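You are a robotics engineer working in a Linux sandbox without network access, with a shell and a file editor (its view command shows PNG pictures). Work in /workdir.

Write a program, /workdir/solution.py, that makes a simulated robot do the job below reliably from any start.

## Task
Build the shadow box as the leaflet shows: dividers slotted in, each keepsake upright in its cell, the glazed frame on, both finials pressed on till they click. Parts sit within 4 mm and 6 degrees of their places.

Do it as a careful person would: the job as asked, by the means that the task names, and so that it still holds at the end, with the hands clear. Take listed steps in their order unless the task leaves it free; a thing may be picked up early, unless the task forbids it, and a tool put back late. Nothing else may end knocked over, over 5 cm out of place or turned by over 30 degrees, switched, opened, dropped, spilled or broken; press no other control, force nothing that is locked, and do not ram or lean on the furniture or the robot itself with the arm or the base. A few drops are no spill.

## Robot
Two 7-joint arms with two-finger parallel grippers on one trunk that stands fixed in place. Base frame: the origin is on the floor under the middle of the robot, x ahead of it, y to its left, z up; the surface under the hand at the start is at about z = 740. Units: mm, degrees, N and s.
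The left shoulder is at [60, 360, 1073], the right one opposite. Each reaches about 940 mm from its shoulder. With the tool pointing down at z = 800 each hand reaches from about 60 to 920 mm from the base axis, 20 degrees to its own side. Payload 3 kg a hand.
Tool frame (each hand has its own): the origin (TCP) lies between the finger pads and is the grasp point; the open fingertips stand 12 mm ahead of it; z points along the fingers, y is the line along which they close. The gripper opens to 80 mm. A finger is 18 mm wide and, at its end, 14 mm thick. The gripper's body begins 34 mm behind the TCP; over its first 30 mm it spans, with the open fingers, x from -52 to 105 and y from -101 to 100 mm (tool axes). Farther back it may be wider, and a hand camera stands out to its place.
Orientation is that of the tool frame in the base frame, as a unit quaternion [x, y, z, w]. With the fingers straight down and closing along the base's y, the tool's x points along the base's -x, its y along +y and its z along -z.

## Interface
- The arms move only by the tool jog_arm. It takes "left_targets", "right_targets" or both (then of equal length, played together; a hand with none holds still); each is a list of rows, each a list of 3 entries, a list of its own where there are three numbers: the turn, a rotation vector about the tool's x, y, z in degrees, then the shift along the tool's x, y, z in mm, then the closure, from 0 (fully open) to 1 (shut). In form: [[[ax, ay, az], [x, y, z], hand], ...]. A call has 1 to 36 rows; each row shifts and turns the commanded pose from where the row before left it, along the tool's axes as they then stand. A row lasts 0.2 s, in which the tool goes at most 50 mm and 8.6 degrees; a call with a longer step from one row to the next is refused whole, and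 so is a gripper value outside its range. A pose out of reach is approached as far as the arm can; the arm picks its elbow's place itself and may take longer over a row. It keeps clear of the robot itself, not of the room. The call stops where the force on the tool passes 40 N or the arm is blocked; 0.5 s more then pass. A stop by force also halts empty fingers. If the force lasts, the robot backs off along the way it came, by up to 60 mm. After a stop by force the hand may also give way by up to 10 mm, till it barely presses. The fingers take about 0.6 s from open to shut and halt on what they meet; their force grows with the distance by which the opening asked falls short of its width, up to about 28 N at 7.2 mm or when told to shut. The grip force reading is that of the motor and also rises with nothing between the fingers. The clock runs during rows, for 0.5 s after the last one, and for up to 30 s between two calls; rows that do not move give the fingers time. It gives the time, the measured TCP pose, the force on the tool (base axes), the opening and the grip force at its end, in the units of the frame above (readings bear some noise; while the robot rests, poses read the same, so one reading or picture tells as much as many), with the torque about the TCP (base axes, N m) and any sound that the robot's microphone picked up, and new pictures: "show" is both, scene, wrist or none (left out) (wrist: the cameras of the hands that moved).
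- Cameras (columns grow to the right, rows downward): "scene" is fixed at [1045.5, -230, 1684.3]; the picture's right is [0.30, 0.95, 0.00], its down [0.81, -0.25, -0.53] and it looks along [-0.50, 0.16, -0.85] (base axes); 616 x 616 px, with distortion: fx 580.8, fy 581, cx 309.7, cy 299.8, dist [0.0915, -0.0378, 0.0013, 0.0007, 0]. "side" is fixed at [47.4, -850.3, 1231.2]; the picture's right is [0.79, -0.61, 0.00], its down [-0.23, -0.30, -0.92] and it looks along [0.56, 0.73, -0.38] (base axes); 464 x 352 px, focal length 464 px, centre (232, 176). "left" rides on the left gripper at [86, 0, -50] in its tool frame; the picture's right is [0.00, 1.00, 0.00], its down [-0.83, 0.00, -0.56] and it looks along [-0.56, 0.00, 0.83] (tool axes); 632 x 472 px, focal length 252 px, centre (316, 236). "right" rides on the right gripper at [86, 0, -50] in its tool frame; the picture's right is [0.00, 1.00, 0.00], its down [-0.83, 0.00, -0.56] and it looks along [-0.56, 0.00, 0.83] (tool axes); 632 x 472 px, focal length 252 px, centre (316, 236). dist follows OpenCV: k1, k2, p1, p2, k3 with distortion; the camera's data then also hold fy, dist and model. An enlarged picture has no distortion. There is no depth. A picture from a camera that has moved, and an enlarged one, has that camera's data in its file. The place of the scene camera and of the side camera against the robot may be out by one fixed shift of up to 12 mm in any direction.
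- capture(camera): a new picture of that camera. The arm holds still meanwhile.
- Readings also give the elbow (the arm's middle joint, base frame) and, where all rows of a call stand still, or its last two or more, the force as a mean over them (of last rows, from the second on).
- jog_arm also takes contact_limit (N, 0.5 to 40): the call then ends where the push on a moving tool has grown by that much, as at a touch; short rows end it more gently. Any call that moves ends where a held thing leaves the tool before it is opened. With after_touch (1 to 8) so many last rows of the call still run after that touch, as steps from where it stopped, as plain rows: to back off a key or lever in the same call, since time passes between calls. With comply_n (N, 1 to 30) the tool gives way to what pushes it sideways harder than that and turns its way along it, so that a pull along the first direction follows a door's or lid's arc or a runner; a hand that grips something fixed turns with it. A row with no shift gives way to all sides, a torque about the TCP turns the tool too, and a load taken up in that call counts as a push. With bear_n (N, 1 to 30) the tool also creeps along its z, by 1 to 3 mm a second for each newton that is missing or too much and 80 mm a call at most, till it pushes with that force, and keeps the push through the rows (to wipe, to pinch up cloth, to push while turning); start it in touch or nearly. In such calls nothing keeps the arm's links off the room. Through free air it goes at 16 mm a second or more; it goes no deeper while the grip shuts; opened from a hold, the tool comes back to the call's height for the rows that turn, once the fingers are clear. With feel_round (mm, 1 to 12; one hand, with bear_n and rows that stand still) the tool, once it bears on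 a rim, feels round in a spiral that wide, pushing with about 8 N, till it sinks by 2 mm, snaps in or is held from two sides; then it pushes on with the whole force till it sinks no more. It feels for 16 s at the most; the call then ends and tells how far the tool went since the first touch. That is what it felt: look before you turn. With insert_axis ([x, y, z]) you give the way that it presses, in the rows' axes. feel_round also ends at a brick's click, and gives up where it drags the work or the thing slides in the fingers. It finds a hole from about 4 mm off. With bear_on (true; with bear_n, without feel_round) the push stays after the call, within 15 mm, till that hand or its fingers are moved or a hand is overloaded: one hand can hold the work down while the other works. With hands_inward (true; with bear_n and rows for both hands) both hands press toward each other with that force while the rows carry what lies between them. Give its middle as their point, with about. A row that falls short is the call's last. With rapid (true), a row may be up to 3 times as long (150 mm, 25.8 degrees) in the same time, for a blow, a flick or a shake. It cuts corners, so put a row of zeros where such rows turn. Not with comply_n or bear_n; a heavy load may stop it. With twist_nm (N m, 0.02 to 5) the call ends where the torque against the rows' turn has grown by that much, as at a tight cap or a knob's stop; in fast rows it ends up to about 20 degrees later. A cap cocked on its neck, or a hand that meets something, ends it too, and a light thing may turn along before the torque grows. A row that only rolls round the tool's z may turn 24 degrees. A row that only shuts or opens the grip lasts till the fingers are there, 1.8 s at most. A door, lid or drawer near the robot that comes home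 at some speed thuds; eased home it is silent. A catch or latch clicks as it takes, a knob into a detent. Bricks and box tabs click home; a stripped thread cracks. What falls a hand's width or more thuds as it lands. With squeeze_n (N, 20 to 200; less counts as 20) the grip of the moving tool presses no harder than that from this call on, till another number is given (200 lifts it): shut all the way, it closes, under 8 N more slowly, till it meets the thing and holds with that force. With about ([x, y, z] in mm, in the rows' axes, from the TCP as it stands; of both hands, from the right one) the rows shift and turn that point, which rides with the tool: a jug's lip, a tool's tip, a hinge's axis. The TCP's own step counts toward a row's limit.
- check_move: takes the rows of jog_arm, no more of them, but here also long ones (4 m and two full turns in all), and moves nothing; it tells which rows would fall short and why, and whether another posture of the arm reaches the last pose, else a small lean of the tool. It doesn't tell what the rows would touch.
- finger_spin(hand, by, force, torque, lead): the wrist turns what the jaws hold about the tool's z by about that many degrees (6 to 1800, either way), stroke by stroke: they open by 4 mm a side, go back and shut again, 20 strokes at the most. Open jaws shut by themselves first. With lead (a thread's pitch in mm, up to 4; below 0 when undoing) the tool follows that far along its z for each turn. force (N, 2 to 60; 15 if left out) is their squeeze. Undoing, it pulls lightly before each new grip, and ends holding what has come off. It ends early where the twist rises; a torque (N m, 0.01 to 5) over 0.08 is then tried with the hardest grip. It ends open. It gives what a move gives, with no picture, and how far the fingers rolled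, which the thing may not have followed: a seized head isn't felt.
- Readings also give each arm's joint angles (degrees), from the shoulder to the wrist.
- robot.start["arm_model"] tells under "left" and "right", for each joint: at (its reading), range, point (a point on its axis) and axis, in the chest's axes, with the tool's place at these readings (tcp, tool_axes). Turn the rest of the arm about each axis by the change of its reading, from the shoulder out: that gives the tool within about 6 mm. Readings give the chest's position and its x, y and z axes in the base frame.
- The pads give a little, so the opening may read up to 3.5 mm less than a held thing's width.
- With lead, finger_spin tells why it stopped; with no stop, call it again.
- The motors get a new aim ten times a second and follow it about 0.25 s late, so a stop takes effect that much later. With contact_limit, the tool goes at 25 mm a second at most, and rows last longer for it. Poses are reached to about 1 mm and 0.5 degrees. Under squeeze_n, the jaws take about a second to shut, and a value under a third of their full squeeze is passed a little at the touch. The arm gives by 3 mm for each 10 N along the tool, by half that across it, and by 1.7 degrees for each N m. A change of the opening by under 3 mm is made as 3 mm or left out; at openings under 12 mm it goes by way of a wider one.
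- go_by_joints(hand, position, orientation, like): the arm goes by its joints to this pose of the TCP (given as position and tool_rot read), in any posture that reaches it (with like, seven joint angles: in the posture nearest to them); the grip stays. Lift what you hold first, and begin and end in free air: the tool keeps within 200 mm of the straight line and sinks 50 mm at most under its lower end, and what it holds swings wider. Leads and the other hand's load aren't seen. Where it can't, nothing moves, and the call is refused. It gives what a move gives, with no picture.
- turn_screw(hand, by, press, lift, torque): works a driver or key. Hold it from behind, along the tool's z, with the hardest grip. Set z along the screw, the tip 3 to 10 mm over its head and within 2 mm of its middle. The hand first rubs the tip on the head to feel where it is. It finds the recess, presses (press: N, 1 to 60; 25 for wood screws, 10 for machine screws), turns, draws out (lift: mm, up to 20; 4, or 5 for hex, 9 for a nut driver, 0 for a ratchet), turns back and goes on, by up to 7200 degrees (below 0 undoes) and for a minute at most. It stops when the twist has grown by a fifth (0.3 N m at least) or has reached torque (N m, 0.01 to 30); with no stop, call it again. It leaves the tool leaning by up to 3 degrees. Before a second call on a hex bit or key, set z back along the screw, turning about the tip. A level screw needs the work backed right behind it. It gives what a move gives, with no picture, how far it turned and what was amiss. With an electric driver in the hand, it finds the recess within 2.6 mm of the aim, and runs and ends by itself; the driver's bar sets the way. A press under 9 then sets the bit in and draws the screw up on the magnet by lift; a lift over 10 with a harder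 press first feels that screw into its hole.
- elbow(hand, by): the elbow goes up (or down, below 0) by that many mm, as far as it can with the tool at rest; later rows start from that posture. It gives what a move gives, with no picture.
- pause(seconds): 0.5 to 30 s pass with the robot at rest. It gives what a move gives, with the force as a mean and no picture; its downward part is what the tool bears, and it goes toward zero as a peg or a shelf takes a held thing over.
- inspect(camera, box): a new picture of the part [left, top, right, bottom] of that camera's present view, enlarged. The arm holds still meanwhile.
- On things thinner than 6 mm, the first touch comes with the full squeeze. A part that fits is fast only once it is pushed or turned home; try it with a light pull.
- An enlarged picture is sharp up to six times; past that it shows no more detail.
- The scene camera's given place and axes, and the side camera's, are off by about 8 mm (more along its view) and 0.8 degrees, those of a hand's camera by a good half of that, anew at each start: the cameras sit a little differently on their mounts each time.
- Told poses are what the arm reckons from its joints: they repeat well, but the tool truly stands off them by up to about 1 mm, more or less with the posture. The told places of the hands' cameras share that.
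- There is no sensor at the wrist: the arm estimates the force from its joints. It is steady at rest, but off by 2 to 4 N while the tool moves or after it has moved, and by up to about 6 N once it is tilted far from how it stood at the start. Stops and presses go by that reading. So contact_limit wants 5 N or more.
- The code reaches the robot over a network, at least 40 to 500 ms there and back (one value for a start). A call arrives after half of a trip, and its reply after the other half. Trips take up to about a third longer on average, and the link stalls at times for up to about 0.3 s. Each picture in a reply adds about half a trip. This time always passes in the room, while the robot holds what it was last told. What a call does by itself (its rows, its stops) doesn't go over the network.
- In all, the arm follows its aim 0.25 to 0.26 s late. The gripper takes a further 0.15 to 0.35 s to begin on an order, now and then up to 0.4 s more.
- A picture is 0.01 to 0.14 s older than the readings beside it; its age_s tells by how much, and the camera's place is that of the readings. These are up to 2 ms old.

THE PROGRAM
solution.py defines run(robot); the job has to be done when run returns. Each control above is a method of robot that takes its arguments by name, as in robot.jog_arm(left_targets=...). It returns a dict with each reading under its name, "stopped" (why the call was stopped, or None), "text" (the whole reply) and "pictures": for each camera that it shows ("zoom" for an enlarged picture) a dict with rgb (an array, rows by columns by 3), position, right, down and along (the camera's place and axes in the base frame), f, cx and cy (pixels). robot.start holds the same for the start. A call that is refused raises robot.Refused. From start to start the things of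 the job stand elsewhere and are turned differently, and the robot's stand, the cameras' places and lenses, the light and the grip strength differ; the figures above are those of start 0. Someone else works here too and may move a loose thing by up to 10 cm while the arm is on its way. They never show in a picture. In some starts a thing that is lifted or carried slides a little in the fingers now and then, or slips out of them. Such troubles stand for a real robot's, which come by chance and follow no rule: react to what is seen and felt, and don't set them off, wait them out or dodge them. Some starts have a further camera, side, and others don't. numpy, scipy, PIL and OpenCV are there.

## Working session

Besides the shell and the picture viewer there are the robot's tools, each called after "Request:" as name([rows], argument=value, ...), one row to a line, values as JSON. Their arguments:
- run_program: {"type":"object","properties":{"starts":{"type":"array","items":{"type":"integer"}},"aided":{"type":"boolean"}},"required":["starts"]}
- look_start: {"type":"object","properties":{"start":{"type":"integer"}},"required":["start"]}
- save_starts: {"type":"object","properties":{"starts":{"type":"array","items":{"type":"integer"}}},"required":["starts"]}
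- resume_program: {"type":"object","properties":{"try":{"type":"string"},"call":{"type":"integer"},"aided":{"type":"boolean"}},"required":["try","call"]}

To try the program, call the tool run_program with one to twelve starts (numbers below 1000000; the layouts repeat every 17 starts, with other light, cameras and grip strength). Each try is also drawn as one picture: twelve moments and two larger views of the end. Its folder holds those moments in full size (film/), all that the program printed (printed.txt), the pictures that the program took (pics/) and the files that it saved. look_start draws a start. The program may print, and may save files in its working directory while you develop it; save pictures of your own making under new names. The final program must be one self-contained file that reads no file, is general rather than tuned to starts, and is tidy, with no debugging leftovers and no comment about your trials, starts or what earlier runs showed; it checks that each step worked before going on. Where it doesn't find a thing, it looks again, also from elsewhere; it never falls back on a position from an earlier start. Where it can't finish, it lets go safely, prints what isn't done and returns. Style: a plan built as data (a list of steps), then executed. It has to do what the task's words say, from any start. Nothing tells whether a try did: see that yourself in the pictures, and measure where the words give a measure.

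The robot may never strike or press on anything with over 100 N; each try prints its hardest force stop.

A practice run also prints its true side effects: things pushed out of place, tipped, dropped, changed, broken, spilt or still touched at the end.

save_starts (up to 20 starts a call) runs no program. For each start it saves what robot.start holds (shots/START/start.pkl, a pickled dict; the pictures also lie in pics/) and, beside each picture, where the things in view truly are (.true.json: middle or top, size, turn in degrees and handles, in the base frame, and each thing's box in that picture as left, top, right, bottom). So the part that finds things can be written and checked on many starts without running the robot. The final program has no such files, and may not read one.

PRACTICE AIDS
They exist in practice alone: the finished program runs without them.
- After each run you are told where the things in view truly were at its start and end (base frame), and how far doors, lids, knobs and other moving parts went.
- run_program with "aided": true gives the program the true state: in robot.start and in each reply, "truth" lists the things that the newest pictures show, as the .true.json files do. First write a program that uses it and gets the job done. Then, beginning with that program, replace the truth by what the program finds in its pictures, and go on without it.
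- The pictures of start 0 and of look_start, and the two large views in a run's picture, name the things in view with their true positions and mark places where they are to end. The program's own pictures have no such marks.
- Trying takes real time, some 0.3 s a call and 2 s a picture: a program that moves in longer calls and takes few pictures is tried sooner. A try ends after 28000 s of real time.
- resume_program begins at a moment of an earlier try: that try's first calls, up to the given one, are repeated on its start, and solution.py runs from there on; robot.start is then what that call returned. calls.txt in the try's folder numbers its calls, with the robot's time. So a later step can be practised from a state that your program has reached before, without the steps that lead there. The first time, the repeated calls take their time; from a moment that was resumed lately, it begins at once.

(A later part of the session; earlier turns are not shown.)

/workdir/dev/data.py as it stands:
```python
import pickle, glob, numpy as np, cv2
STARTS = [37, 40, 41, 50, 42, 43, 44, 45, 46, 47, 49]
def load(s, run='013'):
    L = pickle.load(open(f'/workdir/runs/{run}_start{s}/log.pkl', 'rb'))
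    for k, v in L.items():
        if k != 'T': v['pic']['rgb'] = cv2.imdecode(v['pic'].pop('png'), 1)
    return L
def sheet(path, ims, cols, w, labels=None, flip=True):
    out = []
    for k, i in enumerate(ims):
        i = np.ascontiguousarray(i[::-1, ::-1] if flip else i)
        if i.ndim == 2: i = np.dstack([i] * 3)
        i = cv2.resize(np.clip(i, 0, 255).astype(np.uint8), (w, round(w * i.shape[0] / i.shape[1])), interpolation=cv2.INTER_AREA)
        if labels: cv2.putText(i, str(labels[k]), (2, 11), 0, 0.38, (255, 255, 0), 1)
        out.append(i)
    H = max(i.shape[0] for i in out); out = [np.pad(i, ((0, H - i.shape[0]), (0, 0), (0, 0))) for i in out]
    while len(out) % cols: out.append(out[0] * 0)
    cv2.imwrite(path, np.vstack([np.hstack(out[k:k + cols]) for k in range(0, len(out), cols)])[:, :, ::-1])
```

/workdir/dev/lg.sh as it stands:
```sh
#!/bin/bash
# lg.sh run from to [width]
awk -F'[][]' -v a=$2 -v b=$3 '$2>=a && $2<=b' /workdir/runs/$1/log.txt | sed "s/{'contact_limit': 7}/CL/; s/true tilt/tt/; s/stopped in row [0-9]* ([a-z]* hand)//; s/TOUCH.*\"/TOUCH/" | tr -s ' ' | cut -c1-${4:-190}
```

Request:
run_program(starts=[158,159,160,161,164,166,167,169,154,155], aided=true)

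```text
start 158: the program ran to its end; ended at 1291 s after 824 calls; force stops 1, the hardest at 40 N; side effects: none; picture: runs/035_start158/film.png
truly, at the start (base frame, mm): shadow box case middle [500.0, -50.0, 774.0], turned -90.0 degrees; long teal divider middle [494.0, 220.0, 766.0], turned -90.0 degrees; short yellow divider middle [562.0, 220.0, 766.0], turned -90.0 degrees; long teal divider middle [528.0, 220.0, 766.0], turned -90.0 degrees; short yellow divider middle [596.0, 220.0, 766.0], turned -90.0 degrees; red cotton reel middle [355.0, 113.0, 760.0], turned 80.0 degrees; white watch face middle [318.0, -64.0, 753.0], turned 73.0 degrees; tiny green ink bottle middle [288.0, 88.0, 760.0], turned -112.0 degrees; orange toadstool middle [454.0, 322.0, 761.0], turned 59.0 degrees; pink cast rose middle [278.0, -152.0, 754.0], turned 103.0 degrees; blue thimble middle [366.0, 316.0, 759.0], turned 175.0 degrees; gold cog middle [305.0, -309.0, 754.0], turned 174.0 degrees; purple china knob middle [315.0, 255.0, 759.0], turned 65.0 degrees; small brown nest middle [300.0, 175.0, 760.0], turned -56.0 degrees; glazed gold frame middle [510.0, -325.0, 754.0], turned -90.0 degrees; black finial middle [277.0, 30.0, 748.0], turned -25.0 degrees
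truly, at the end (base frame, mm): shadow box case middle [501.0, -47.0, 774.0], turned -91.0 degrees; long teal divider middle [463.0, -46.0, 767.0], turned -91.0 degrees; short yellow divider middle [491.0, -80.0, 767.0], turned -1.0 degrees; long teal divider middle [521.0, -47.0, 767.0], turned -91.0 degrees; short yellow divider middle [492.0, -13.0, 767.0], turned -1.0 degrees; red cotton reel middle [550.0, 17.0, 766.0], turned 73.0 degrees; white watch face middle [549.0, -48.0, 759.0], turned 73.0 degrees; tiny green ink bottle middle [549.0, -115.0, 766.0], turned -113.0 degrees; orange toadstool middle [493.0, 20.0, 767.0], turned 80.0 degrees; pink cast rose middle [492.0, -46.0, 763.0], turned 140.0 degrees; blue thimble middle [491.0, -114.0, 765.0], turned -150.0 degrees; gold cog middle [436.0, 19.0, 760.0], turned 13.0 degrees; purple china knob middle [434.0, -46.0, 765.0], turned 101.0 degrees; small brown nest middle [432.0, -112.0, 766.0], turned -57.0 degrees; glazed gold frame middle [492.0, -46.0, 788.0], turned -91.0 degrees; black finial middle [493.0, 56.0, 803.0], turned -26.0 degrees
1347s cpu 92s n 824 FINAL ; 325:slide

start 159: the program ran to its end; ended at 1870 s after 1061 calls; force stops 0; side effects: none; picture: runs/035_start159/film.png
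truly, at the start (base frame, mm): shadow box case middle [500.0, -50.0, 774.0], turned -90.0 degrees; long teal divider middle [494.0, 220.0, 766.0], turned -90.0 degrees; short yellow divider middle [562.0, 220.0, 766.0], turned -90.0 degrees; long teal divider middle [528.0, 220.0, 766.0], turned -90.0 degrees; short yellow divider middle [596.0, 220.0, 766.0], turned -90.0 degrees; red cotton reel middle [315.0, -377.0, 760.0], turned 155.0 degrees; white watch face middle [455.0, 380.0, 750.0], turned -46.0 degrees; tiny green ink bottle middle [254.0, 222.0, 752.0], turned -26.0 degrees; orange toadstool middle [348.0, 338.0, 761.0], turned 159.0 degrees; pink cast rose middle [277.0, -116.0, 753.0], turned 162.0 degrees; blue thimble middle [577.0, 89.0, 759.0], turned 42.0 degrees; gold cog middle [318.0, -38.0, 754.0], turned 88.0 degrees; purple china knob middle [310.0, 124.0, 759.0], turned -148.0 degrees; small brown nest middle [367.0, 222.0, 760.0], turned -79.0 degrees; glazed gold frame middle [510.0, -325.0, 754.0], turned -90.0 degrees; black finial middle [368.0, -141.0, 756.0], turned -93.0 degrees
truly, at the end (base frame, mm): shadow box case middle [494.0, -50.0, 774.0], turned -90.0 degrees; long teal divider middle [455.0, -50.0, 767.0], turned -90.0 degrees; short yellow divider middle [485.0, -83.0, 767.0], turned 0.0 degrees; long teal divider middle [513.0, -50.0, 767.0], turned -90.0 degrees; short yellow divider middle [485.0, -16.0, 767.0], turned 0.0 degrees; red cotton reel middle [542.0, 16.0, 766.0], turned 155.0 degrees; white watch face middle [543.0, -52.0, 759.0], turned -12.0 degrees; tiny green ink bottle middle [542.0, -116.0, 766.0], turned 14.0 degrees; orange toadstool middle [485.0, 16.0, 767.0], turned 124.0 degrees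; pink cast rose middle [485.0, -49.0, 763.0], turned -15.0 degrees; blue thimble middle [484.0, -116.0, 765.0], turned 42.0 degrees; gold cog middle [425.0, 17.0, 760.0], turned 87.0 degrees; purple china knob middle [426.0, -48.0, 765.0], turned -112.0 degrees; small brown nest middle [427.0, -116.0, 766.0], turned -79.0 degrees; glazed gold frame middle [484.0, -49.0, 788.0], turned -90.0 degrees; black finial middle [484.0, -153.0, 803.0], turned -111.0 degrees
1778s cpu 130s n 1061 FINAL rose[0.5 1.  0.2]t180; 249:aside ink bottle; 481:stopped in row 6 (right hand): held thin; 523:fingers met something on their way to ro; 549:rose has been moved; 578:rose has been moved; 603:rose has been moved; 633:rose has been moved; 686:aside rose; 686:no hand can get at rose

start 160: the program ran to its end; ended at 1348 s after 838 calls; force stops 0; side effects: none; picture: runs/035_start160/film.png
truly, at the start (base frame, mm): shadow box case middle [600.0, 0.0, 774.0], turned -90.0 degrees; long teal divider middle [594.0, 270.0, 766.0], turned -90.0 degrees; short yellow divider middle [662.0, 270.0, 766.0], turned -90.0 degrees; long teal divider middle [628.0, 270.0, 766.0], turned -90.0 degrees; short yellow divider middle [696.0, 270.0, 766.0], turned -90.0 degrees; red cotton reel middle [370.0, 57.0, 756.0], turned -87.0 degrees; white watch face middle [380.0, 293.0, 752.0], turned 73.0 degrees; tiny green ink bottle middle [418.0, 224.0, 760.0], turned -128.0 degrees; orange toadstool middle [433.0, 172.0, 761.0], turned 165.0 degrees; pink cast rose middle [386.0, -335.0, 757.0], turned 98.0 degrees; blue thimble middle [581.0, 446.0, 749.0], turned -1.0 degrees; gold cog middle [646.0, -167.0, 754.0], turned 123.0 degrees; purple china knob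 middle [510.0, -146.0, 759.0], turned -110.0 degrees; small brown nest middle [523.0, 155.0, 760.0], turned -88.0 degrees; glazed gold frame middle [649.0, -356.0, 754.0], turned -158.0 degrees; black finial middle [427.0, -181.0, 756.0], turned -141.0 degrees
truly, at the end (base frame, mm): shadow box case middle [599.0, -2.0, 774.0], turned -90.0 degrees; long teal divider middle [561.0, -2.0, 767.0], turned -90.0 degrees; short yellow divider middle [591.0, -36.0, 767.0], turned 0.0 degrees; long teal divider middle [619.0, -2.0, 767.0], turned -90.0 degrees; short yellow divider middle [589.0, 31.0, 767.0], turned 0.0 degrees; red cotton reel middle [647.0, 63.0, 766.0], turned -87.0 degrees; white watch face middle [647.0, -1.0, 759.0], turned 37.0 degrees; tiny green ink bottle middle [648.0, -68.0, 766.0], turned -130.0 degrees; orange toadstool middle [590.0, 63.0, 767.0], turned 129.0 degrees; pink cast rose middle [591.0, -3.0, 763.0], turned 60.0 degrees; blue thimble middle [590.0, -69.0, 765.0], turned -33.0 degrees; gold cog middle [531.0, 63.0, 760.0], turned 122.0 degrees; purple china knob middle [532.0, -3.0, 765.0], turned -128.0 degrees; small brown nest middle [532.0, -69.0, 766.0], turned -88.0 degrees; glazed gold frame middle [590.0, -3.0, 788.0], turned -90.0 degrees; black finial middle [590.0, 101.0, 803.0], turned -145.0 degrees
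1372s cpu 90s n 838 FINAL ; 379:aside thimble

start 161: the program ran to its end; ended at 1586 s after 890 calls; force stops 0; side effects: none; picture: runs/035_start161/film.png
truly, at the start (base frame, mm): shadow box case middle [650.0, -50.0, 774.0], turned -90.0 degrees; long teal divider middle [644.0, 220.0, 766.0], turned -90.0 degrees; short yellow divider middle [712.0, 220.0, 766.0], turned -90.0 degrees; long teal divider middle [678.0, 220.0, 766.0], turned -90.0 degrees; short yellow divider middle [746.0, 220.0, 766.0], turned -90.0 degrees; red cotton reel middle [426.0, 29.0, 758.0], turned -137.0 degrees; white watch face middle [541.0, 235.0, 753.0], turned 14.0 degrees; tiny green ink bottle middle [466.0, 187.0, 760.0], turned -132.0 degrees; orange toadstool middle [497.0, 108.0, 761.0], turned -108.0 degrees; pink cast rose middle [436.0, -288.0, 757.0], turned -119.0 degrees; blue thimble middle [457.0, 273.0, 759.0], turned -120.0 degrees; gold cog middle [419.0, -114.0, 750.0], turned 152.0 degrees; purple china knob middle [447.0, -52.0, 759.0], turned -89.0 degrees; small brown nest middle [493.0, 326.0, 760.0], turned 117.0 degrees; glazed gold frame middle [638.0, -349.0, 754.0], turned -4.0 degrees; black finial middle [425.0, -336.0, 748.0], turned 60.0 degrees
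truly, at the end (base frame, mm): shadow box case middle [646.0, -50.0, 774.0], turned -91.0 degrees; long teal divider middle [608.0, -50.0, 767.0], turned -90.0 degrees; short yellow divider middle [637.0, -84.0, 767.0], turned -1.0 degrees; long teal divider middle [666.0, -51.0, 767.0], turned -91.0 degrees; short yellow divider middle [637.0, -17.0, 767.0], turned -1.0 degrees; red cotton reel middle [695.0, 14.0, 766.0], turned -141.0 degrees; white watch face middle [695.0, -51.0, 759.0], turned 14.0 degrees; tiny green ink bottle middle [692.0, -117.0, 766.0], turned -134.0 degrees; orange toadstool middle [637.0, 16.0, 767.0], turned -72.0 degrees; pink cast rose middle [637.0, -51.0, 763.0], turned -84.0 degrees; blue thimble middle [635.0, -116.0, 765.0], turned -85.0 degrees; gold cog middle [579.0, 16.0, 760.0], turned 153.0 degrees; purple china knob middle [579.0, -49.0, 765.0], turned -54.0 degrees; small brown nest middle [578.0, -116.0, 766.0], turned 116.0 degrees; glazed gold frame middle [635.0, -50.0, 788.0], turned 89.0 degrees; black finial middle [425.0, -336.0, 748.0], turned 60.0 degrees
Stopped: no hand can get at the finial. Not done: press on the finial at (103, 0
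1508s cpu 107s n 890 FINAL ; 688:aside finial; 688:no hand can get at finial; 706:aside finial; 706:no hand can get at finial; 724:aside finial; 724:no hand can get at finial; 740:aside finial; 740:no hand can get at finial; 758:aside finial; 758:no hand can get at finial; 776:aside finial; 776:no hand can get at finial; 792:aside finial; 792:no han

start 164: the program ran to its end; ended at 2087 s after 1385 calls; force stops 0; side effects: none; picture: runs/035_start164/film.png
truly, at the start (base frame, mm): shadow box case middle [550.0, -50.0, 774.0], turned -90.0 degrees; long teal divider middle [544.0, 220.0, 766.0], turned -90.0 degrees; short yellow divider middle [612.0, 220.0, 766.0], turned -90.0 degrees; long teal divider middle [578.0, 220.0, 766.0], turned -90.0 degrees; short yellow divider middle [646.0, 220.0, 766.0], turned -90.0 degrees; red cotton reel middle [325.0, -267.0, 757.0], turned 97.0 degrees; white watch face middle [361.0, 153.0, 753.0], turned -153.0 degrees; tiny green ink bottle middle [391.0, -1.0, 760.0], turned -13.0 degrees; orange toadstool middle [521.0, 353.0, 761.0], turned -159.0 degrees; pink cast rose middle [343.0, -53.0, 757.0], turned -156.0 degrees; blue thimble middle [387.0, 284.0, 759.0], turned -58.0 degrees; gold cog middle [447.0, 169.0, 754.0], turned 52.0 degrees; purple china knob middle [337.0, 47.0, 759.0], turned 90.0 degrees; small brown nest middle [437.0, 336.0, 760.0], turned 109.0 degrees; glazed gold frame middle [560.0, -325.0, 754.0], turned -90.0 degrees; black finial middle [372.0, -147.0, 756.0], turned 91.0 degrees
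truly, at the end (base frame, mm): shadow box case middle [550.0, -50.0, 774.0], turned -90.0 degrees; long teal divider middle [544.0, 220.0, 766.0], turned -90.0 degrees; short yellow divider middle [612.0, 220.0, 766.0], turned -90.0 degrees; long teal divider middle [586.0, 53.0, 784.0], turned -90.0 degrees; short yellow divider middle [646.0, 220.0, 766.0], turned -90.0 degrees; red cotton reel middle [325.0, -267.0, 757.0], turned 97.0 degrees; white watch face middle [361.0, 153.0, 753.0], turned -153.0 degrees; tiny green ink bottle middle [391.0, -1.0, 760.0], turned -13.0 degrees; orange toadstool middle [521.0, 353.0, 761.0], turned -159.0 degrees; pink cast rose middle [343.0, -53.0, 757.0], turned -156.0 degrees; blue thimble middle [387.0, 284.0, 759.0], turned -58.0 degrees; gold cog middle [447.0, 169.0, 754.0], turned 52.0 degrees; purple china knob middle [337.0, 47.0, 759.0], turned 90.0 degrees; small brown nest middle [437.0, 336.0, 760.0], turned 109.0 degrees; glazed gold frame middle [560.0, -325.0, 754.0], turned -90.0 degrees; black finial middle [372.0, -147.0, 756.0], turned 91.0 degrees
Stopped: the long divider was not found. Not done: slot in the long divider at (0
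1775s cpu 272s n 1385 FINAL ; 86:stopped in row 10 (left hand): held thin; 220:long divider was not found; 354:long divider was not found; 388:fingers met something on their way to lo; 522:long divider was not found; 657:long divider was not found; 794:long divider was not found; 835:right hand fell short; 968:long divider was not found; 1102:left ha

start 166: the program ran to its end; ended at 1473 s after 944 calls; force stops 0; side effects: none; picture: runs/035_start166/film.png
truly, at the start (base frame, mm): shadow box case middle [700.0, 0.0, 774.0], turned -90.0 degrees; long teal divider middle [694.0, 270.0, 766.0], turned -90.0 degrees; short yellow divider middle [762.0, 270.0, 766.0], turned -90.0 degrees; long teal divider middle [728.0, 270.0, 766.0], turned -90.0 degrees; short yellow divider middle [796.0, 270.0, 766.0], turned -90.0 degrees; red cotton reel middle [476.0, -135.0, 758.0], turned 108.0 degrees; white watch face middle [616.0, 162.0, 753.0], turned 162.0 degrees; tiny green ink bottle middle [577.0, 325.0, 760.0], turned -152.0 degrees; orange toadstool middle [638.0, 351.0, 761.0], turned 25.0 degrees; pink cast rose middle [476.0, -227.0, 753.0], turned 171.0 degrees; blue thimble middle [731.0, 412.0, 759.0], turned -4.0 degrees; gold cog middle [630.0, 244.0, 754.0], turned -176.0 degrees; purple china knob middle [640.0, -215.0, 759.0], turned -176.0 degrees; small brown nest middle [473.0, 111.0, 756.0], turned -85.0 degrees; glazed gold frame middle [717.0, -370.0, 754.0], turned 14.0 degrees; black finial middle [471.0, -46.0, 748.0], turned -2.0 degrees
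truly, at the end (base frame, mm): shadow box case middle [699.0, -3.0, 774.0], turned -89.0 degrees; long teal divider middle [719.0, -2.0, 767.0], turned -89.0 degrees; short yellow divider middle [690.0, -36.0, 767.0], turned 1.0 degrees; long teal divider middle [661.0, -3.0, 767.0], turned -89.0 degrees; short yellow divider middle [689.0, 31.0, 767.0], turned 1.0 degrees; red cotton reel middle [746.0, 64.0, 766.0], turned 110.0 degrees; white watch face middle [748.0, -2.0, 759.0], turned 163.0 degrees; tiny green ink bottle middle [749.0, -67.0, 766.0], turned -152.0 degrees; orange toadstool middle [689.0, 64.0, 767.0], turned 9.0 degrees; pink cast rose middle [692.0, -3.0, 763.0], turned 175.0 degrees; blue thimble middle [691.0, -69.0, 765.0], turned -39.0 degrees; gold cog middle [631.0, 61.0, 760.0], turned -175.0 degrees; purple china knob middle [631.0, -3.0, 765.0], turned 156.0 degrees; small brown nest middle [634.0, -70.0, 766.0], turned -84.0 degrees; glazed gold frame middle [691.0, -4.0, 788.0], turned 91.0 degrees; black finial middle [688.0, 100.0, 803.0], turned -18.0 degrees
1541s cpu 105s n 944 FINAL rose[2.5 0.2 0.2]t0; 471:toadstool has been moved; 515:stopped in row 13 (left hand): held thin; 767:fingers met something on their way to fi; 799:fingers met something on their way to fi; 830:fingers met something on their way to fi

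start 167: the program ran to its end; ended at 2077 s after 889 calls; force stops 0; side effects: none; picture: runs/035_start167/film.png
truly, at the start (base frame, mm): shadow box case middle [499.0, 0.0, 774.0], turned -90.0 degrees; long teal divider middle [494.0, 270.0, 766.0], turned -90.0 degrees; short yellow divider middle [562.0, 270.0, 766.0], turned -90.0 degrees; long teal divider middle [528.0, 270.0, 766.0], turned -90.0 degrees; short yellow divider middle [596.0, 270.0, 766.0], turned -90.0 degrees; red cotton reel middle [275.0, 45.0, 757.0], turned -97.0 degrees; white watch face middle [297.0, 174.0, 753.0], turned -135.0 degrees; tiny green ink bottle middle [345.0, 394.0, 760.0], turned -46.0 degrees; orange toadstool middle [573.0, 144.0, 761.0], turned -66.0 degrees; pink cast rose middle [289.0, -57.0, 757.0], turned -141.0 degrees; blue thimble middle [365.0, 66.0, 759.0], turned 123.0 degrees; gold cog middle [350.0, 256.0, 754.0], turned -130.0 degrees; purple china knob middle [423.0, 236.0, 759.0], turned -9.0 degrees; small brown nest middle [361.0, 177.0, 760.0], turned 180.0 degrees; glazed gold frame middle [510.0, -275.0, 754.0], turned -90.0 degrees; black finial middle [373.0, -228.0, 756.0], turned 16.0 degrees
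truly, at the end (base frame, mm): shadow box case middle [502.0, -1.0, 774.0], turned -89.0 degrees; long teal divider middle [521.0, 0.0, 767.0], turned -89.0 degrees; short yellow divider middle [493.0, -34.0, 767.0], turned 1.0 degrees; long teal divider middle [463.0, -2.0, 767.0], turned -89.0 degrees; short yellow divider middle [584.0, 272.0, 766.0], turned -86.0 degrees; red cotton reel middle [275.0, 45.0, 757.0], turned -97.0 degrees; white watch face middle [297.0, 174.0, 753.0], turned -135.0 degrees; tiny green ink bottle middle [345.0, 394.0, 760.0], turned -46.0 degrees; orange toadstool middle [573.0, 144.0, 761.0], turned -66.0 degrees; pink cast rose middle [289.0, -57.0, 757.0], turned -141.0 degrees; blue thimble middle [365.0, 66.0, 759.0], turned 123.0 degrees; gold cog middle [350.0, 256.0, 754.0], turned -130.0 degrees; purple china knob middle [423.0, 236.0, 759.0], turned -9.0 degrees; small brown nest middle [361.0, 177.0, 760.0], turned 180.0 degrees; glazed gold frame middle [510.0, -275.0, 754.0], turned -90.0 degrees; black finial middle [373.0, -228.0, 756.0], turned 16.0 degrees
Stopped: the short divider would not go down. Not done: slot in the short divider at (
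2736s cpu 64s n 889 FINAL ; 203:stopped in row 4 (left hand): held thing; 245:short divider would not go down; 310:short divider would not go down; 367:short divider would not go down; 424:short divider would not go down; 474:short divider would not go down; 538:short divider would not go down; 593:short divider would not go down; 647:short divider

start 169: the program ran to its end; ended at 1931 s after 1249 calls; force stops 0; side effects: none; picture: runs/035_start169/film.png
truly, at the start (base frame, mm): shadow box case middle [749.0, 50.0, 774.0], turned -90.0 degrees; long teal divider middle [744.0, 320.0, 766.0], turned -90.0 degrees; short yellow divider middle [812.0, 320.0, 766.0], turned -90.0 degrees; long teal divider middle [778.0, 320.0, 766.0], turned -90.0 degrees; short yellow divider middle [846.0, 320.0, 766.0], turned -90.0 degrees; red cotton reel middle [543.0, 72.0, 760.0], turned 98.0 degrees; white watch face middle [600.0, 76.0, 753.0], turned -29.0 degrees; tiny green ink bottle middle [524.0, 158.0, 756.0], turned 84.0 degrees; orange toadstool middle [648.0, 528.0, 753.0], turned 1.0 degrees; pink cast rose middle [589.0, -260.0, 757.0], turned -127.0 degrees; blue thimble middle [693.0, 483.0, 751.0], turned -147.0 degrees; gold cog middle [530.0, 285.0, 752.0], turned 103.0 degrees; purple china knob middle [619.0, 275.0, 759.0], turned -149.0 degrees; small brown nest middle [633.0, 355.0, 760.0], turned 93.0 degrees; glazed gold frame middle [760.0, -225.0, 754.0], turned -90.0 degrees; black finial middle [587.0, -23.0, 756.0], turned -44.0 degrees
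truly, at the end (base frame, mm): shadow box case middle [741.0, 49.0, 774.0], turned -90.0 degrees; long teal divider middle [702.0, 49.0, 767.0], turned -90.0 degrees; short yellow divider middle [731.0, 16.0, 767.0], turned 0.0 degrees; long teal divider middle [760.0, 48.0, 767.0], turned -90.0 degrees; short yellow divider middle [731.0, 82.0, 767.0], turned 0.0 degrees; red cotton reel middle [787.0, 119.0, 766.0], turned 96.0 degrees; white watch face middle [793.0, 53.0, 759.0], turned -19.0 degrees; tiny green ink bottle middle [797.0, -15.0, 766.0], turned 81.0 degrees; orange toadstool middle [730.0, 113.0, 767.0], turned -129.0 degrees; pink cast rose middle [736.0, 43.0, 763.0], turned -79.0 degrees; blue thimble middle [742.0, -21.0, 765.0], turned -81.0 degrees; gold cog middle [677.0, 105.0, 760.0], turned 116.0 degrees; purple china knob middle [683.0, 44.0, 765.0], turned 179.0 degrees; small brown nest middle [677.0, -24.0, 766.0], turned 109.0 degrees; glazed gold frame middle [759.0, -226.0, 754.0], turned -90.0 degrees; black finial middle [587.0, -23.0, 756.0], turned -44.0 degrees
Stopped: it did not come to rest in its place. Not done: stand in the ink bottle at (66
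1996s cpu 146s n 1249 FINAL ink bo[ 7.5  2.  -0.5]t0 watch [ 3.5  4.  -0.5]t0 cotton[-2.5  4.  -0.5]t0 thimbl[10.5 -4.   0. ]t0 rose[ 4.5 -6.   0.2]t0 nest[ 3.5 -7.   0. ]t0 china [ 9.5 -5.  -0.5]t0 cog[  3.5 -10.    0. ]t0; 447:aside toadstool; 488:aside toadstool; 731:redo glazed; 765:redo nest; 777:redo glazed; 817:redo glazed; 850:redo nest; 862:

start 154: the program ran to its end; ended at 2206 s after 1468 calls; force stops 0; side effects: none; picture: runs/035_start154/film.png
truly, at the start (base frame, mm): shadow box case middle [599.0, 0.0, 774.0], turned -90.0 degrees; long teal divider middle [594.0, 270.0, 766.0], turned -90.0 degrees; short yellow divider middle [662.0, 270.0, 766.0], turned -90.0 degrees; long teal divider middle [628.0, 270.0, 766.0], turned -90.0 degrees; short yellow divider middle [696.0, 270.0, 766.0], turned -90.0 degrees; red cotton reel middle [440.0, -70.0, 760.0], turned -90.0 degrees; white watch face middle [478.0, 160.0, 753.0], turned -177.0 degrees; tiny green ink bottle middle [465.0, 394.0, 760.0], turned -85.0 degrees; orange toadstool middle [467.0, 349.0, 761.0], turned -180.0 degrees; pink cast rose middle [450.0, -300.0, 757.0], turned -153.0 degrees; blue thimble middle [389.0, 28.0, 759.0], turned -169.0 degrees; gold cog middle [378.0, -136.0, 752.0], turned -122.0 degrees; purple china knob middle [404.0, -210.0, 759.0], turned -6.0 degrees; small brown nest middle [402.0, 116.0, 760.0], turned 145.0 degrees; glazed gold frame middle [610.0, -275.0, 754.0], turned -90.0 degrees; black finial middle [453.0, 17.0, 756.0], turned -131.0 degrees
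truly, at the end (base frame, mm): shadow box case middle [600.0, 1.0, 774.0], turned -90.0 degrees; long teal divider middle [561.0, 1.0, 767.0], turned -90.0 degrees; short yellow divider middle [591.0, -32.0, 767.0], turned 0.0 degrees; long teal divider middle [619.0, 1.0, 767.0], turned -90.0 degrees; short yellow divider middle [661.0, 222.0, 765.0], turned -76.0 degrees; red cotton reel middle [440.0, -70.0, 760.0], turned -90.0 degrees; white watch face middle [478.0, 160.0, 753.0], turned -177.0 degrees; pink cast rose middle [450.0, -300.0, 757.0], turned -153.0 degrees; blue thimble middle [389.0, 28.0, 759.0], turned -169.0 degrees; gold cog middle [378.0, -136.0, 752.0], turned -122.0 degrees; purple china knob middle [404.0, -210.0, 759.0], turned -6.0 degrees; small brown nest middle [402.0, 116.0, 760.0], turned 145.0 degrees; glazed gold frame middle [610.0, -275.0, 754.0], turned -90.0 degrees; black finial middle [453.0, 17.0, 756.0], turned -131.0 degrees; black finial middle [403.0, -52.0, 756.0], turned 52.0 degrees; divider rack middle [648.0, 270.0, 755.0], turned -89.0 degrees
Stopped: the short divider has been moved. Not done: slot in the short divider at (
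2064s cpu 371s n 1468 FINAL ink bo? toadst?; 215:stopped in row 7 (left hand): held thing; 355:short divider was not found; 489:short divider was not found; 572:fingers met something on their way to sh; 686:right hand fell short; 821:short divider was not found; 959:short divider was not found; 1097:short divider was not found; 1232:short divider was

start 155: the program ran to its end; ended at 1274 s after 802 calls; force stops 0; side effects: none; picture: runs/035_start155/film.png
truly, at the start (base frame, mm): shadow box case middle [599.0, 0.0, 774.0], turned -90.0 degrees; long teal divider middle [594.0, 270.0, 766.0], turned -90.0 degrees; short yellow divider middle [662.0, 270.0, 766.0], turned -90.0 degrees; long teal divider middle [628.0, 270.0, 766.0], turned -90.0 degrees; short yellow divider middle [696.0, 270.0, 766.0], turned -90.0 degrees; red cotton reel middle [404.0, -351.0, 760.0], turned -147.0 degrees; white watch face middle [506.0, 202.0, 753.0], turned 19.0 degrees; tiny green ink bottle middle [416.0, -81.0, 760.0], turned 164.0 degrees; orange toadstool middle [456.0, 298.0, 761.0], turned -46.0 degrees; pink cast rose middle [375.0, 9.0, 753.0], turned 77.0 degrees; blue thimble middle [372.0, 206.0, 751.0], turned -144.0 degrees; gold cog middle [440.0, 70.0, 754.0], turned -90.0 degrees; purple china knob middle [468.0, -182.0, 759.0], turned -120.0 degrees; small brown nest middle [373.0, 139.0, 756.0], turned -34.0 degrees; glazed gold frame middle [610.0, -275.0, 754.0], turned -90.0 degrees; black finial middle [437.0, -275.0, 756.0], turned 143.0 degrees
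truly, at the end (base frame, mm): shadow box case middle [601.0, 2.0, 774.0], turned -90.0 degrees; long teal divider middle [563.0, 2.0, 767.0], turned -90.0 degrees; short yellow divider middle [592.0, -32.0, 767.0], turned 0.0 degrees; long teal divider middle [621.0, 2.0, 767.0], turned -90.0 degrees; short yellow divider middle [592.0, 36.0, 767.0], turned 0.0 degrees; red cotton reel middle [650.0, 69.0, 766.0], turned -146.0 degrees; white watch face middle [649.0, 3.0, 759.0], turned 18.0 degrees; tiny green ink bottle middle [649.0, -64.0, 766.0], turned 164.0 degrees; orange toadstool middle [592.0, 68.0, 767.0], turned -10.0 degrees; pink cast rose middle [593.0, 2.0, 763.0], turned 112.0 degrees; blue thimble middle [592.0, -63.0, 765.0], turned -180.0 degrees; gold cog middle [534.0, 69.0, 760.0], turned -90.0 degrees; purple china knob middle [534.0, 2.0, 765.0], turned -83.0 degrees; small brown nest middle [534.0, -64.0, 766.0], turned -33.0 degrees; glazed gold frame middle [592.0, 3.0, 788.0], turned -90.0 degrees; black finial middle [592.0, 105.0, 803.0], turned 148.0 degrees
1338s cpu 88s n 802 FINAL
```

```bash
cd /workdir && dev/lg.sh 035_start164 60 130 230 | grep -v -E 'align|elbow' | head -40; echo; dev/lg.sh 035_start167 195 250 230 | grep -v -E 'align|elbow' | head -40;  echo; dev/lg.sh 035_start154 205 240 230 | grep -v -E 'align|elbow' | head -20
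```

```text
[64] assign glazed frame True [ 559.2 -324.1 748. ] yaw 90.0 tilt 0.0
[64] assign long divider True [545.2 217.9 753. ] yaw 90.0 tilt 0.0
[64] assign long divider True [579.2 217.9 753. ] yaw 90.0 tilt 0.0
[64] assign short divider True [645.2 217.9 753. ] yaw 90.0 tilt 0.0
[64] assign short divider True [611.2 217.9 753. ] yaw 90.0 tilt 0.0
[64] assign ink bottle True [393.2 -2.1 748. ] yaw 0.0 tilt 0.0
[64] assign watch face True [363.2 151.9 748. ] yaw 0.0 tilt 0.0
[64] assign cotton reel True [ 327.2 -268.1 740. ] yaw 0.0 tilt 0.0
[64] assign thimble True [387.2 281.9 748. ] yaw 0.0 tilt 0.0
[64] assign rose True [341.2 -54.1 748. ] yaw 0.0 tilt 0.0
[64] assign toadstool True [521.2 353.9 748. ] yaw 0.0 tilt 0.0
[64] assign nest True [437.2 333.9 748. ] yaw 0.0 tilt 0.0
[64] assign china knob True [339.2 45.9 748. ] yaw 0.0 tilt 0.0
[64] assign cog True [447.2 167.9 748. ] yaw 0.0 tilt 0.0
[64] assign finial True [ 373.2 -146.1 748. ] yaw 0.0 tilt 0.0
[64] assign finial True [ 343.2 -368.1 748. ] yaw 0.0 tilt 0.0
[64] STEP 0 slot in the long divider at (0, 29)
[69] edges long divider [67, 69] shift [-1.4 1.7 -0. ] 0.64 tilt 0.0 q 0.54 ERR [-0.2 -0.4 0.5] tt 0 yaw -90.0
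[69] edges long divider [67, 69] shift [-1.4 1.7 -0. ] 0.64 tilt 0.0 q 0.54 ERR [-0.2 -0.4 0.5] tt 0 yaw -90.0
[69] edges long divider [67, 69] shift [-1.3 1.9 -0.7] 0.62 tilt 0.3 q 0.57 ERR [-0.1 -0.3 -0.2] tt 0 yaw -90.0
[69] edges long divider [67, 69] shift [ 0.1 0.2 -0.7] -0.02 tilt 0.3 q 0.57 ERR [-0.1 -0.3 -0.2] tt 0 yaw -90.0
[69] examined long divider [577.8 219.6 753. ] yaw 90.6 tilt 0.0 ERR [-0.2 -0.4 0.5] tt 0 yaw -90.0
[69] misplacement [269.5 1. ]
[75] edges case [73, 75] shift [-0.3 0.4 -0. ] 0.01 tilt 0.0 q 0.56 ERR [-0.5 0.5 0.5] tt 0 yaw -90.0
[75] edges case [73, 75] shift [-0.3 0.4 -0. ] 0.01 tilt 0.0 q 0.56 ERR [-0.5 0.5 0.5] tt 0 yaw -90.0
[75] transfer left cost 4.6 open 18.5 drop 0 grip [ 0. 0. 25.] pick [577.8 219.6 778. ] [ 0. -0. 0. -89.4] put [569.2 -49.8 779. ] [ -0. -0. 0. -89.5]
[82] edges long divider [82] shift [-0.2 0.1 -0. ] -0.19 tilt 0.0 q 0.79 ERR [-0.4 -0.3 0.5] tt 0 yaw -90.0
[83] jog left CL [577.7, 219.6, 778.8] F [1.0, -1.0, 1.6] w 18.2 []
[85] picked w 3.6 short [-0.1 0. -0.4]
[86] jog left {} [568.0, -15.4, 834.5] F [2.5, 0.7, -0.8] w 0.0 [': the held thing left the tool; the commanded pose is now the measured one']
[86] SETBACK : the held thing left the tool; the commanded pose is now the measured one
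[93] edges case [91, 93] shift [ 0.9 -1.3 -0. ] -0.05 tilt 0.0 q 0.49 ERR [ 0.3 -0.8 0.5] tt 0 yaw -90.0
[93] edges case [91, 93] shift [ 0.9 -1.3 -0. ] -0.06 tilt 0.0 q 0.49 ERR [ 0.3 -0.8 0.5] tt 0 yaw -90.0
[93] examined case [540.8 -50.9 748. ] yaw -89.6 tilt 0.0 ERR [ 0.3 -0.8 0.5] tt 0 yaw -90.0
[98] edges long divider [96, 98] shift [4.8 3.2 0. ] 0.42 tilt 0.0 q 0.36 ERR [-12.2 -65.1 -16.5] tt 90 yaw -90.0
[98] edges long divider [96, 98] shift [14.5 0.6 0. ] -6.39 tilt 0.0 q 0.24 ERR [ -2.6 -67.8 -16.5] tt 90 yaw -90.0
[98] edges long divider [96, 98] shift [ 3. -1. -0.4] 0.46 tilt 0.6 q 0.24 ERR [-14.1 -69.5 -22.9] tt 90 yaw -90.0
[98] edges long divider [96, 98] shift [4.5 3.5 4.4] 2.15 tilt 1.6 q 0.34 ERR [ -7.7 -61.3 -12.1] tt 90 yaw -90.0
[103] assign long divider True [573.2 127.9 753. ] yaw 96.0 tilt 0.0
[108] edges long divider [106, 108] shift [ 4.4 -10.4 0. ] -0.17 tilt 0.0 q 0.14 ERR [ -7.4 64.5 -17.5] tt 90 yaw -90.0

[195] edges case [193, 195] shift [ 0.2 0. -0. ] 0.05 tilt 0.0 q 0.60 ERR [-1.4 0.2 0.5] tt 0 yaw -90.0
[195] edges case [193, 195] shift [ 0.2 0. -0. ] 0.05 tilt 0.0 q 0.61 ERR [-1.4 0.2 0.5] tt 0 yaw -90.0
[195] transfer left cost 3.3 open 18.5 drop 0 grip [ 0. 0. 25.] pick [559.8 270.4 778. ] [ 0. 0. -0. -89.1] put [488.2 -32.9 779. ] [-0. 0. 0. 0.5]
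[199] edges short divider [199] shift [ 0.6 0.3 -0. ] -0.21 tilt 0.0 q 0.83 ERR [-0.6 -0.3 0.5] tt 0 yaw -90.0
[200] jog left CL [560.4, 270.3, 777.8] F [-0.4, -0.6, -1.4] w 19.0 []
[202] picked w 3.4 short [ 0.1 0. -0.2]
[203] jog left {} [551.2, 233.8, 835.1] F [-0.8, -0.3, -1.1] w 0.0 [': the held thing left the tool; the commanded pose is now the measured one']
[203] SETBACK : the held thing left the tool; the commanded pose is now the measured one
[210] edges case [208, 210] shift [ 0.1 -0. -0. ] -0.05 tilt 0.0 q 0.67 ERR [-1.3 0.2 0.5] tt 0 yaw -90.0
[210] edges case [208, 210] shift [ 0.1 -0. -0. ] -0.05 tilt 0.0 q 0.67 ERR [-1.3 0.2 0.5] tt 0 yaw -90.0
[210] examined case [488.2 0.1 748. ] yaw -89.5 tilt 0.0 ERR [-1.3 0.2 0.5] tt 0 yaw -90.0
[216] edges short divider [214, 216] shift [-1.3 2.8 -0. ] 2.73 tilt 0.0 q 0.32 ERR [-11.1 -34.4 0.5] tt 0 yaw -89.0
[216] edges short divider [214, 216] shift [ 8.9 0.9 -0. ] -10.79 tilt 0.0 q 0.41 ERR [ -0.9 -36.3 0.5] tt 0 yaw -89.0
[216] edges short divider [214, 216] shift [ 5. -3.2 5.1] 8.47 tilt 2.1 q 0.28 ERR [ -4.9 -39.9 0.6] tt 0 yaw -89.0
[216] edges short divider [214, 216] shift [ 0.3 -6.1 -0.5] -0.10 tilt 0.4 q 0.47 ERR [ -0.7 -42.3 -0. ] tt 0 yaw -89.0
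[216] examined short divider [560.1 234.7 753. ] yaw -88.9 tilt 0.0 ERR [ -0.9 -36.3 0.5] tt 0 yaw -89.0
[216] misplacement [390.7 1. ]
[222] edges case [220, 222] shift [ 0.1 0.1 -0. ] 0.10 tilt 0.0 q 0.76 ERR [-1.2 0.3 0.5] tt 0 yaw -90.0
[222] edges case [220, 222] shift [ 0.1 0.1 -0. ] 0.10 tilt 0.0 q 0.77 ERR [-1.2 0.3 0.5] tt 0 yaw -90.0
[222] transfer left cost 3.3 open 18.5 drop 0 grip [ 0. 0. 25.] pick [560.1 234.7 778. ] [ -0. 0. 0. -88.9] put [488.5 -32.9 779. ] [-0. -0. 0. 0.5]
[225] edges short divider [225] shift [0.6 0.2 0. ] -0.03 tilt 0.0 q 0.51 ERR [ -0.3 -36.1 0.5] tt 0 yaw -89.0
[226] jog left CL [560.4, 234.2, 777.7] F [-1.7, 1.0, -2.5] w 18.2 []
[228] picked w 3.0 short [-0.4 0. -0.2]
[230] edges case [230] shift [-0.5 0.2 -0.6] -0.12 tilt 0.0 q 0.86 ERR [-1.6 0.5 -0.1] tt 0 yaw -90.0
[236] jog left {'contact_limit': 12} [489.0, -33.1, 806.3] F [-0.3, -0.9, 3.5] w 3.0 []
[237] jog left {'contact_limit': 12} [488.5, -33.3, 802.7] F [-0.6, -0.3, 1.0] w 3.0 []
[238] jog left {'contact_limit': 12} [489.2, -33.7, 801.5] F [-0.8, -0.5, 1.5] w 3.0 [": TOUCH]
[239] jog left CL [489.5, -33.2, 801.5] F [-0.3, 0.6, 1.7] w 3.0 [": TOUCH]
[240] jog left {'contact_limit': 12} [487.8, -33.4, 801.4] F [0.8, 1.4, 5.9] w 3.0 []
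[241] jog left {'contact_limit': 12} [488.9, -33.0, 801.1] F [-0.3, 0.3, 8.5] w 3.0 []
[242] jog left CL [488.8, -32.7, 801.3] F [2.1, -0.5, 4.0] w 3.0 [": TOUCH]
[243] jog left {'contact_limit': 12} [489.0, -33.7, 801.3] F [-0.6, -0.8, 3.2] w 3.0 []
[244] jog left {'contact_limit': 12} [489.7, -32.7, 801.0] F [0.2, 1.4, 7.8] w 3.0 []
[245] jog left CL [489.9, -32.8, 801.2] F [-1.1, 1.0, 0.8] w 3.0 [": TOUCH]
[245] SETBACK the short divider would not go down

[207] edges case [205, 207] shift [-0.1 -0.1 -0. ] -0.02 tilt 0.0 q 0.72 ERR [ 1. -0.3 0.5] tt 0 yaw -90.0
[207] edges case [205, 207] shift [-0.1 -0.1 -0. ] -0.02 tilt 0.0 q 0.72 ERR [ 1. -0.3 0.5] tt 0 yaw -90.0
[207] transfer left cost 8.4 open 18.5 drop 0 grip [16. 0. 25.] pick [698.9 286.1 778. ] [ 0. -0. 0. -89.2] put [575.5 33.7 779. ] [ 0. 0. -0. 0.2]
[211] edges short divider [211] shift [ 0.4 0.3 -0. ] -0.13 tilt 0.0 q 0.83 ERR [ 1.4 -0.7 0.5] tt 0 yaw -90.0
[212] jog left CL [699.1, 285.8, 777.7] F [1.3, -0.7, 1.6] w 18.5 []
[214] picked w 3.5 short [-0.4 0. -0.4]
[215] jog left {} [662.5, 212.1, 834.2] F [0.6, 1.1, 1.0] w 0.0 [': the held thing left the tool; the commanded pose is now the measured one']
[215] SETBACK : the held thing left the tool; the commanded pose is now the measured one
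[222] edges case [220, 222] shift [ 0.1 0.2 -0. ] 0.02 tilt 0.0 q 0.78 ERR [ 1.2 -0.2 0.5] tt 0 yaw -90.0
[222] edges case [220, 222] shift [ 0.1 0.2 -0. ] 0.02 tilt 0.0 q 0.78 ERR [ 1.2 -0.2 0.5] tt 0 yaw -90.0
[222] examined case [591.7 0.8 748. ] yaw -89.8 tilt 0.0 ERR [ 1.2 -0.2 0.5] tt 0 yaw -90.0
[228] edges short divider [226, 228] shift [ 0.2 3.5 -0. ] -2.25 tilt 0.0 q 0.14 ERR [ 9. -20.4 1.5] tt 90 yaw -76.0
[228] edges short divider [226, 228] shift [-3.3 10.7 -0. ] -3.53 tilt 0.0 q 0.11 ERR [ 5.5 -13.1 1.5] tt 90 yaw -76.0
[228] edges short divider [226, 228] shift [1.9 0.4 0.2] -2.21 tilt 0.3 q 0.15 ERR [ 10.7 -23.3 -3.3] tt 90 yaw -76.0
[228] edges short divider [226, 228] shift [-2. 2.5 0.7] -2.07 tilt 0.3 q 0.16 ERR [ 6.9 -17.7 2.2] tt 90 yaw -76.0
[233] assign short divider True [674.9 169.8 753. ] yaw 117.0 tilt 0.0
[238] edges short divider [236, 238] shift [5.2 0.8 0. ] -0.25 tilt 0.0 q 0.07 ERR [ 19.2 -51.3 1.5] tt 90 yaw -76.0
[238] edges short divider [236, 238] shift [ 17.5 -18.3 0. ] 7.29 tilt 0.0 q 0.20 ERR [ 31.4 -70.5 1.5] tt 90 yaw -76.0
[238] edges short divider [236, 238] shift [ 2.2 -0.9 -0. ] -1.97 tilt 0.6 q 0.09 ERR [ 16.2 -53.2 1.5] tt 90 yaw -76.0
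[238] edges short divider [236, 238] shift [ 0.6 2.3 -1.7] 0.43 tilt 1.9 q 0.21 ERR [ 32.2 -68.5 -0.2] tt 90 yaw -76.0
```

```bash
cd /workdir && cat dev/pv.py; grep -h 'held thing' runs/*/log.txt | grep jog | cut -c1-260
```

```text
import sys,pickle,cv2; sys.path.insert(0,'dev')
from data import sheet
L=pickle.load(open(f'runs/{sys.argv[1]}/log.pkl','rb')); ns=[a for a in sys.argv[2:]]
vs=[v for v in L['views'] if any((int(a.split('-')[0])<=v['n']<=int(a.split('-')[-1])) for a in ns)]
sheet('view/a.png',[cv2.imdecode(v['pic']['png'],1) for v in vs],min(4,len(vs)),400,[f"{v['n']} {v['hand']}" for v in vs])
[902]       jog left {} [440.0, 187.4, 796.0] F [-0.8, -0.3, -0.2] w 0.0 ['stopped in row 3 (left hand): the held thing left the tool; the commanded pose is now the measured one']
[358]       jog left {} [561.4, -1.2, 798.1] F [0.6, 1.5, -0.4] w 0.0 ['stopped in row 1 (left hand): the held thing left the tool; the commanded pose is now the measured one']
[822]       jog right {} [435.4, -127.1, 836.5] F [-1.5, -1.1, 0.1] w 0.0 ['stopped in row 10 (right hand): the held thing left the tool; the commanded pose is now the measured one']
[663]       jog right {} [419.1, -324.9, 785.2] F [-0.4, -0.3, -1.8] w 0.0 ['stopped in row 3 (right hand): the held thing left the tool; the commanded pose is now the measured one']
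[107]       jog left {} [527.4, 205.3, 834.3] F [-0.4, 1.3, 0.1] w 0.0 ['stopped in row 3 (left hand): the held thing left the tool; the commanded pose is now the measured one']
[215]       jog left {} [662.5, 212.1, 834.2] F [0.6, 1.1, 1.0] w 0.0 ['stopped in row 7 (left hand): the held thing left the tool; the commanded pose is now the measured one']
[481]       jog right {} [357.3, -89.1, 833.1] F [0.2, -0.6, -1.2] w 0.0 ['stopped in row 6 (right hand): the held thing left the tool; the commanded pose is now the measured one']
[86]       jog left {} [568.0, -15.4, 834.5] F [2.5, 0.7, -0.8] w 0.0 ['stopped in row 10 (left hand): the held thing left the tool; the commanded pose is now the measured one']
[515]       jog left {} [678.7, 86.8, 833.9] F [0.3, 0.8, 0.2] w 0.0 ['stopped in row 13 (left hand): the held thing left the tool; the commanded pose is now the measured one']
[203]       jog left {} [551.2, 233.8, 835.1] F [-0.8, -0.3, -1.1] w 0.0 ['stopped in row 4 (left hand): the held thing left the tool; the commanded pose is now the measured one']
[482]       jog left {'contact_limit': 12} [555.2, 228.4, 804.3] F [-0.3, -1.2, 0.2] w 0.0 ['stopped in row 8 (left hand): the held thing left the tool; the commanded pose is now the measured one']
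```

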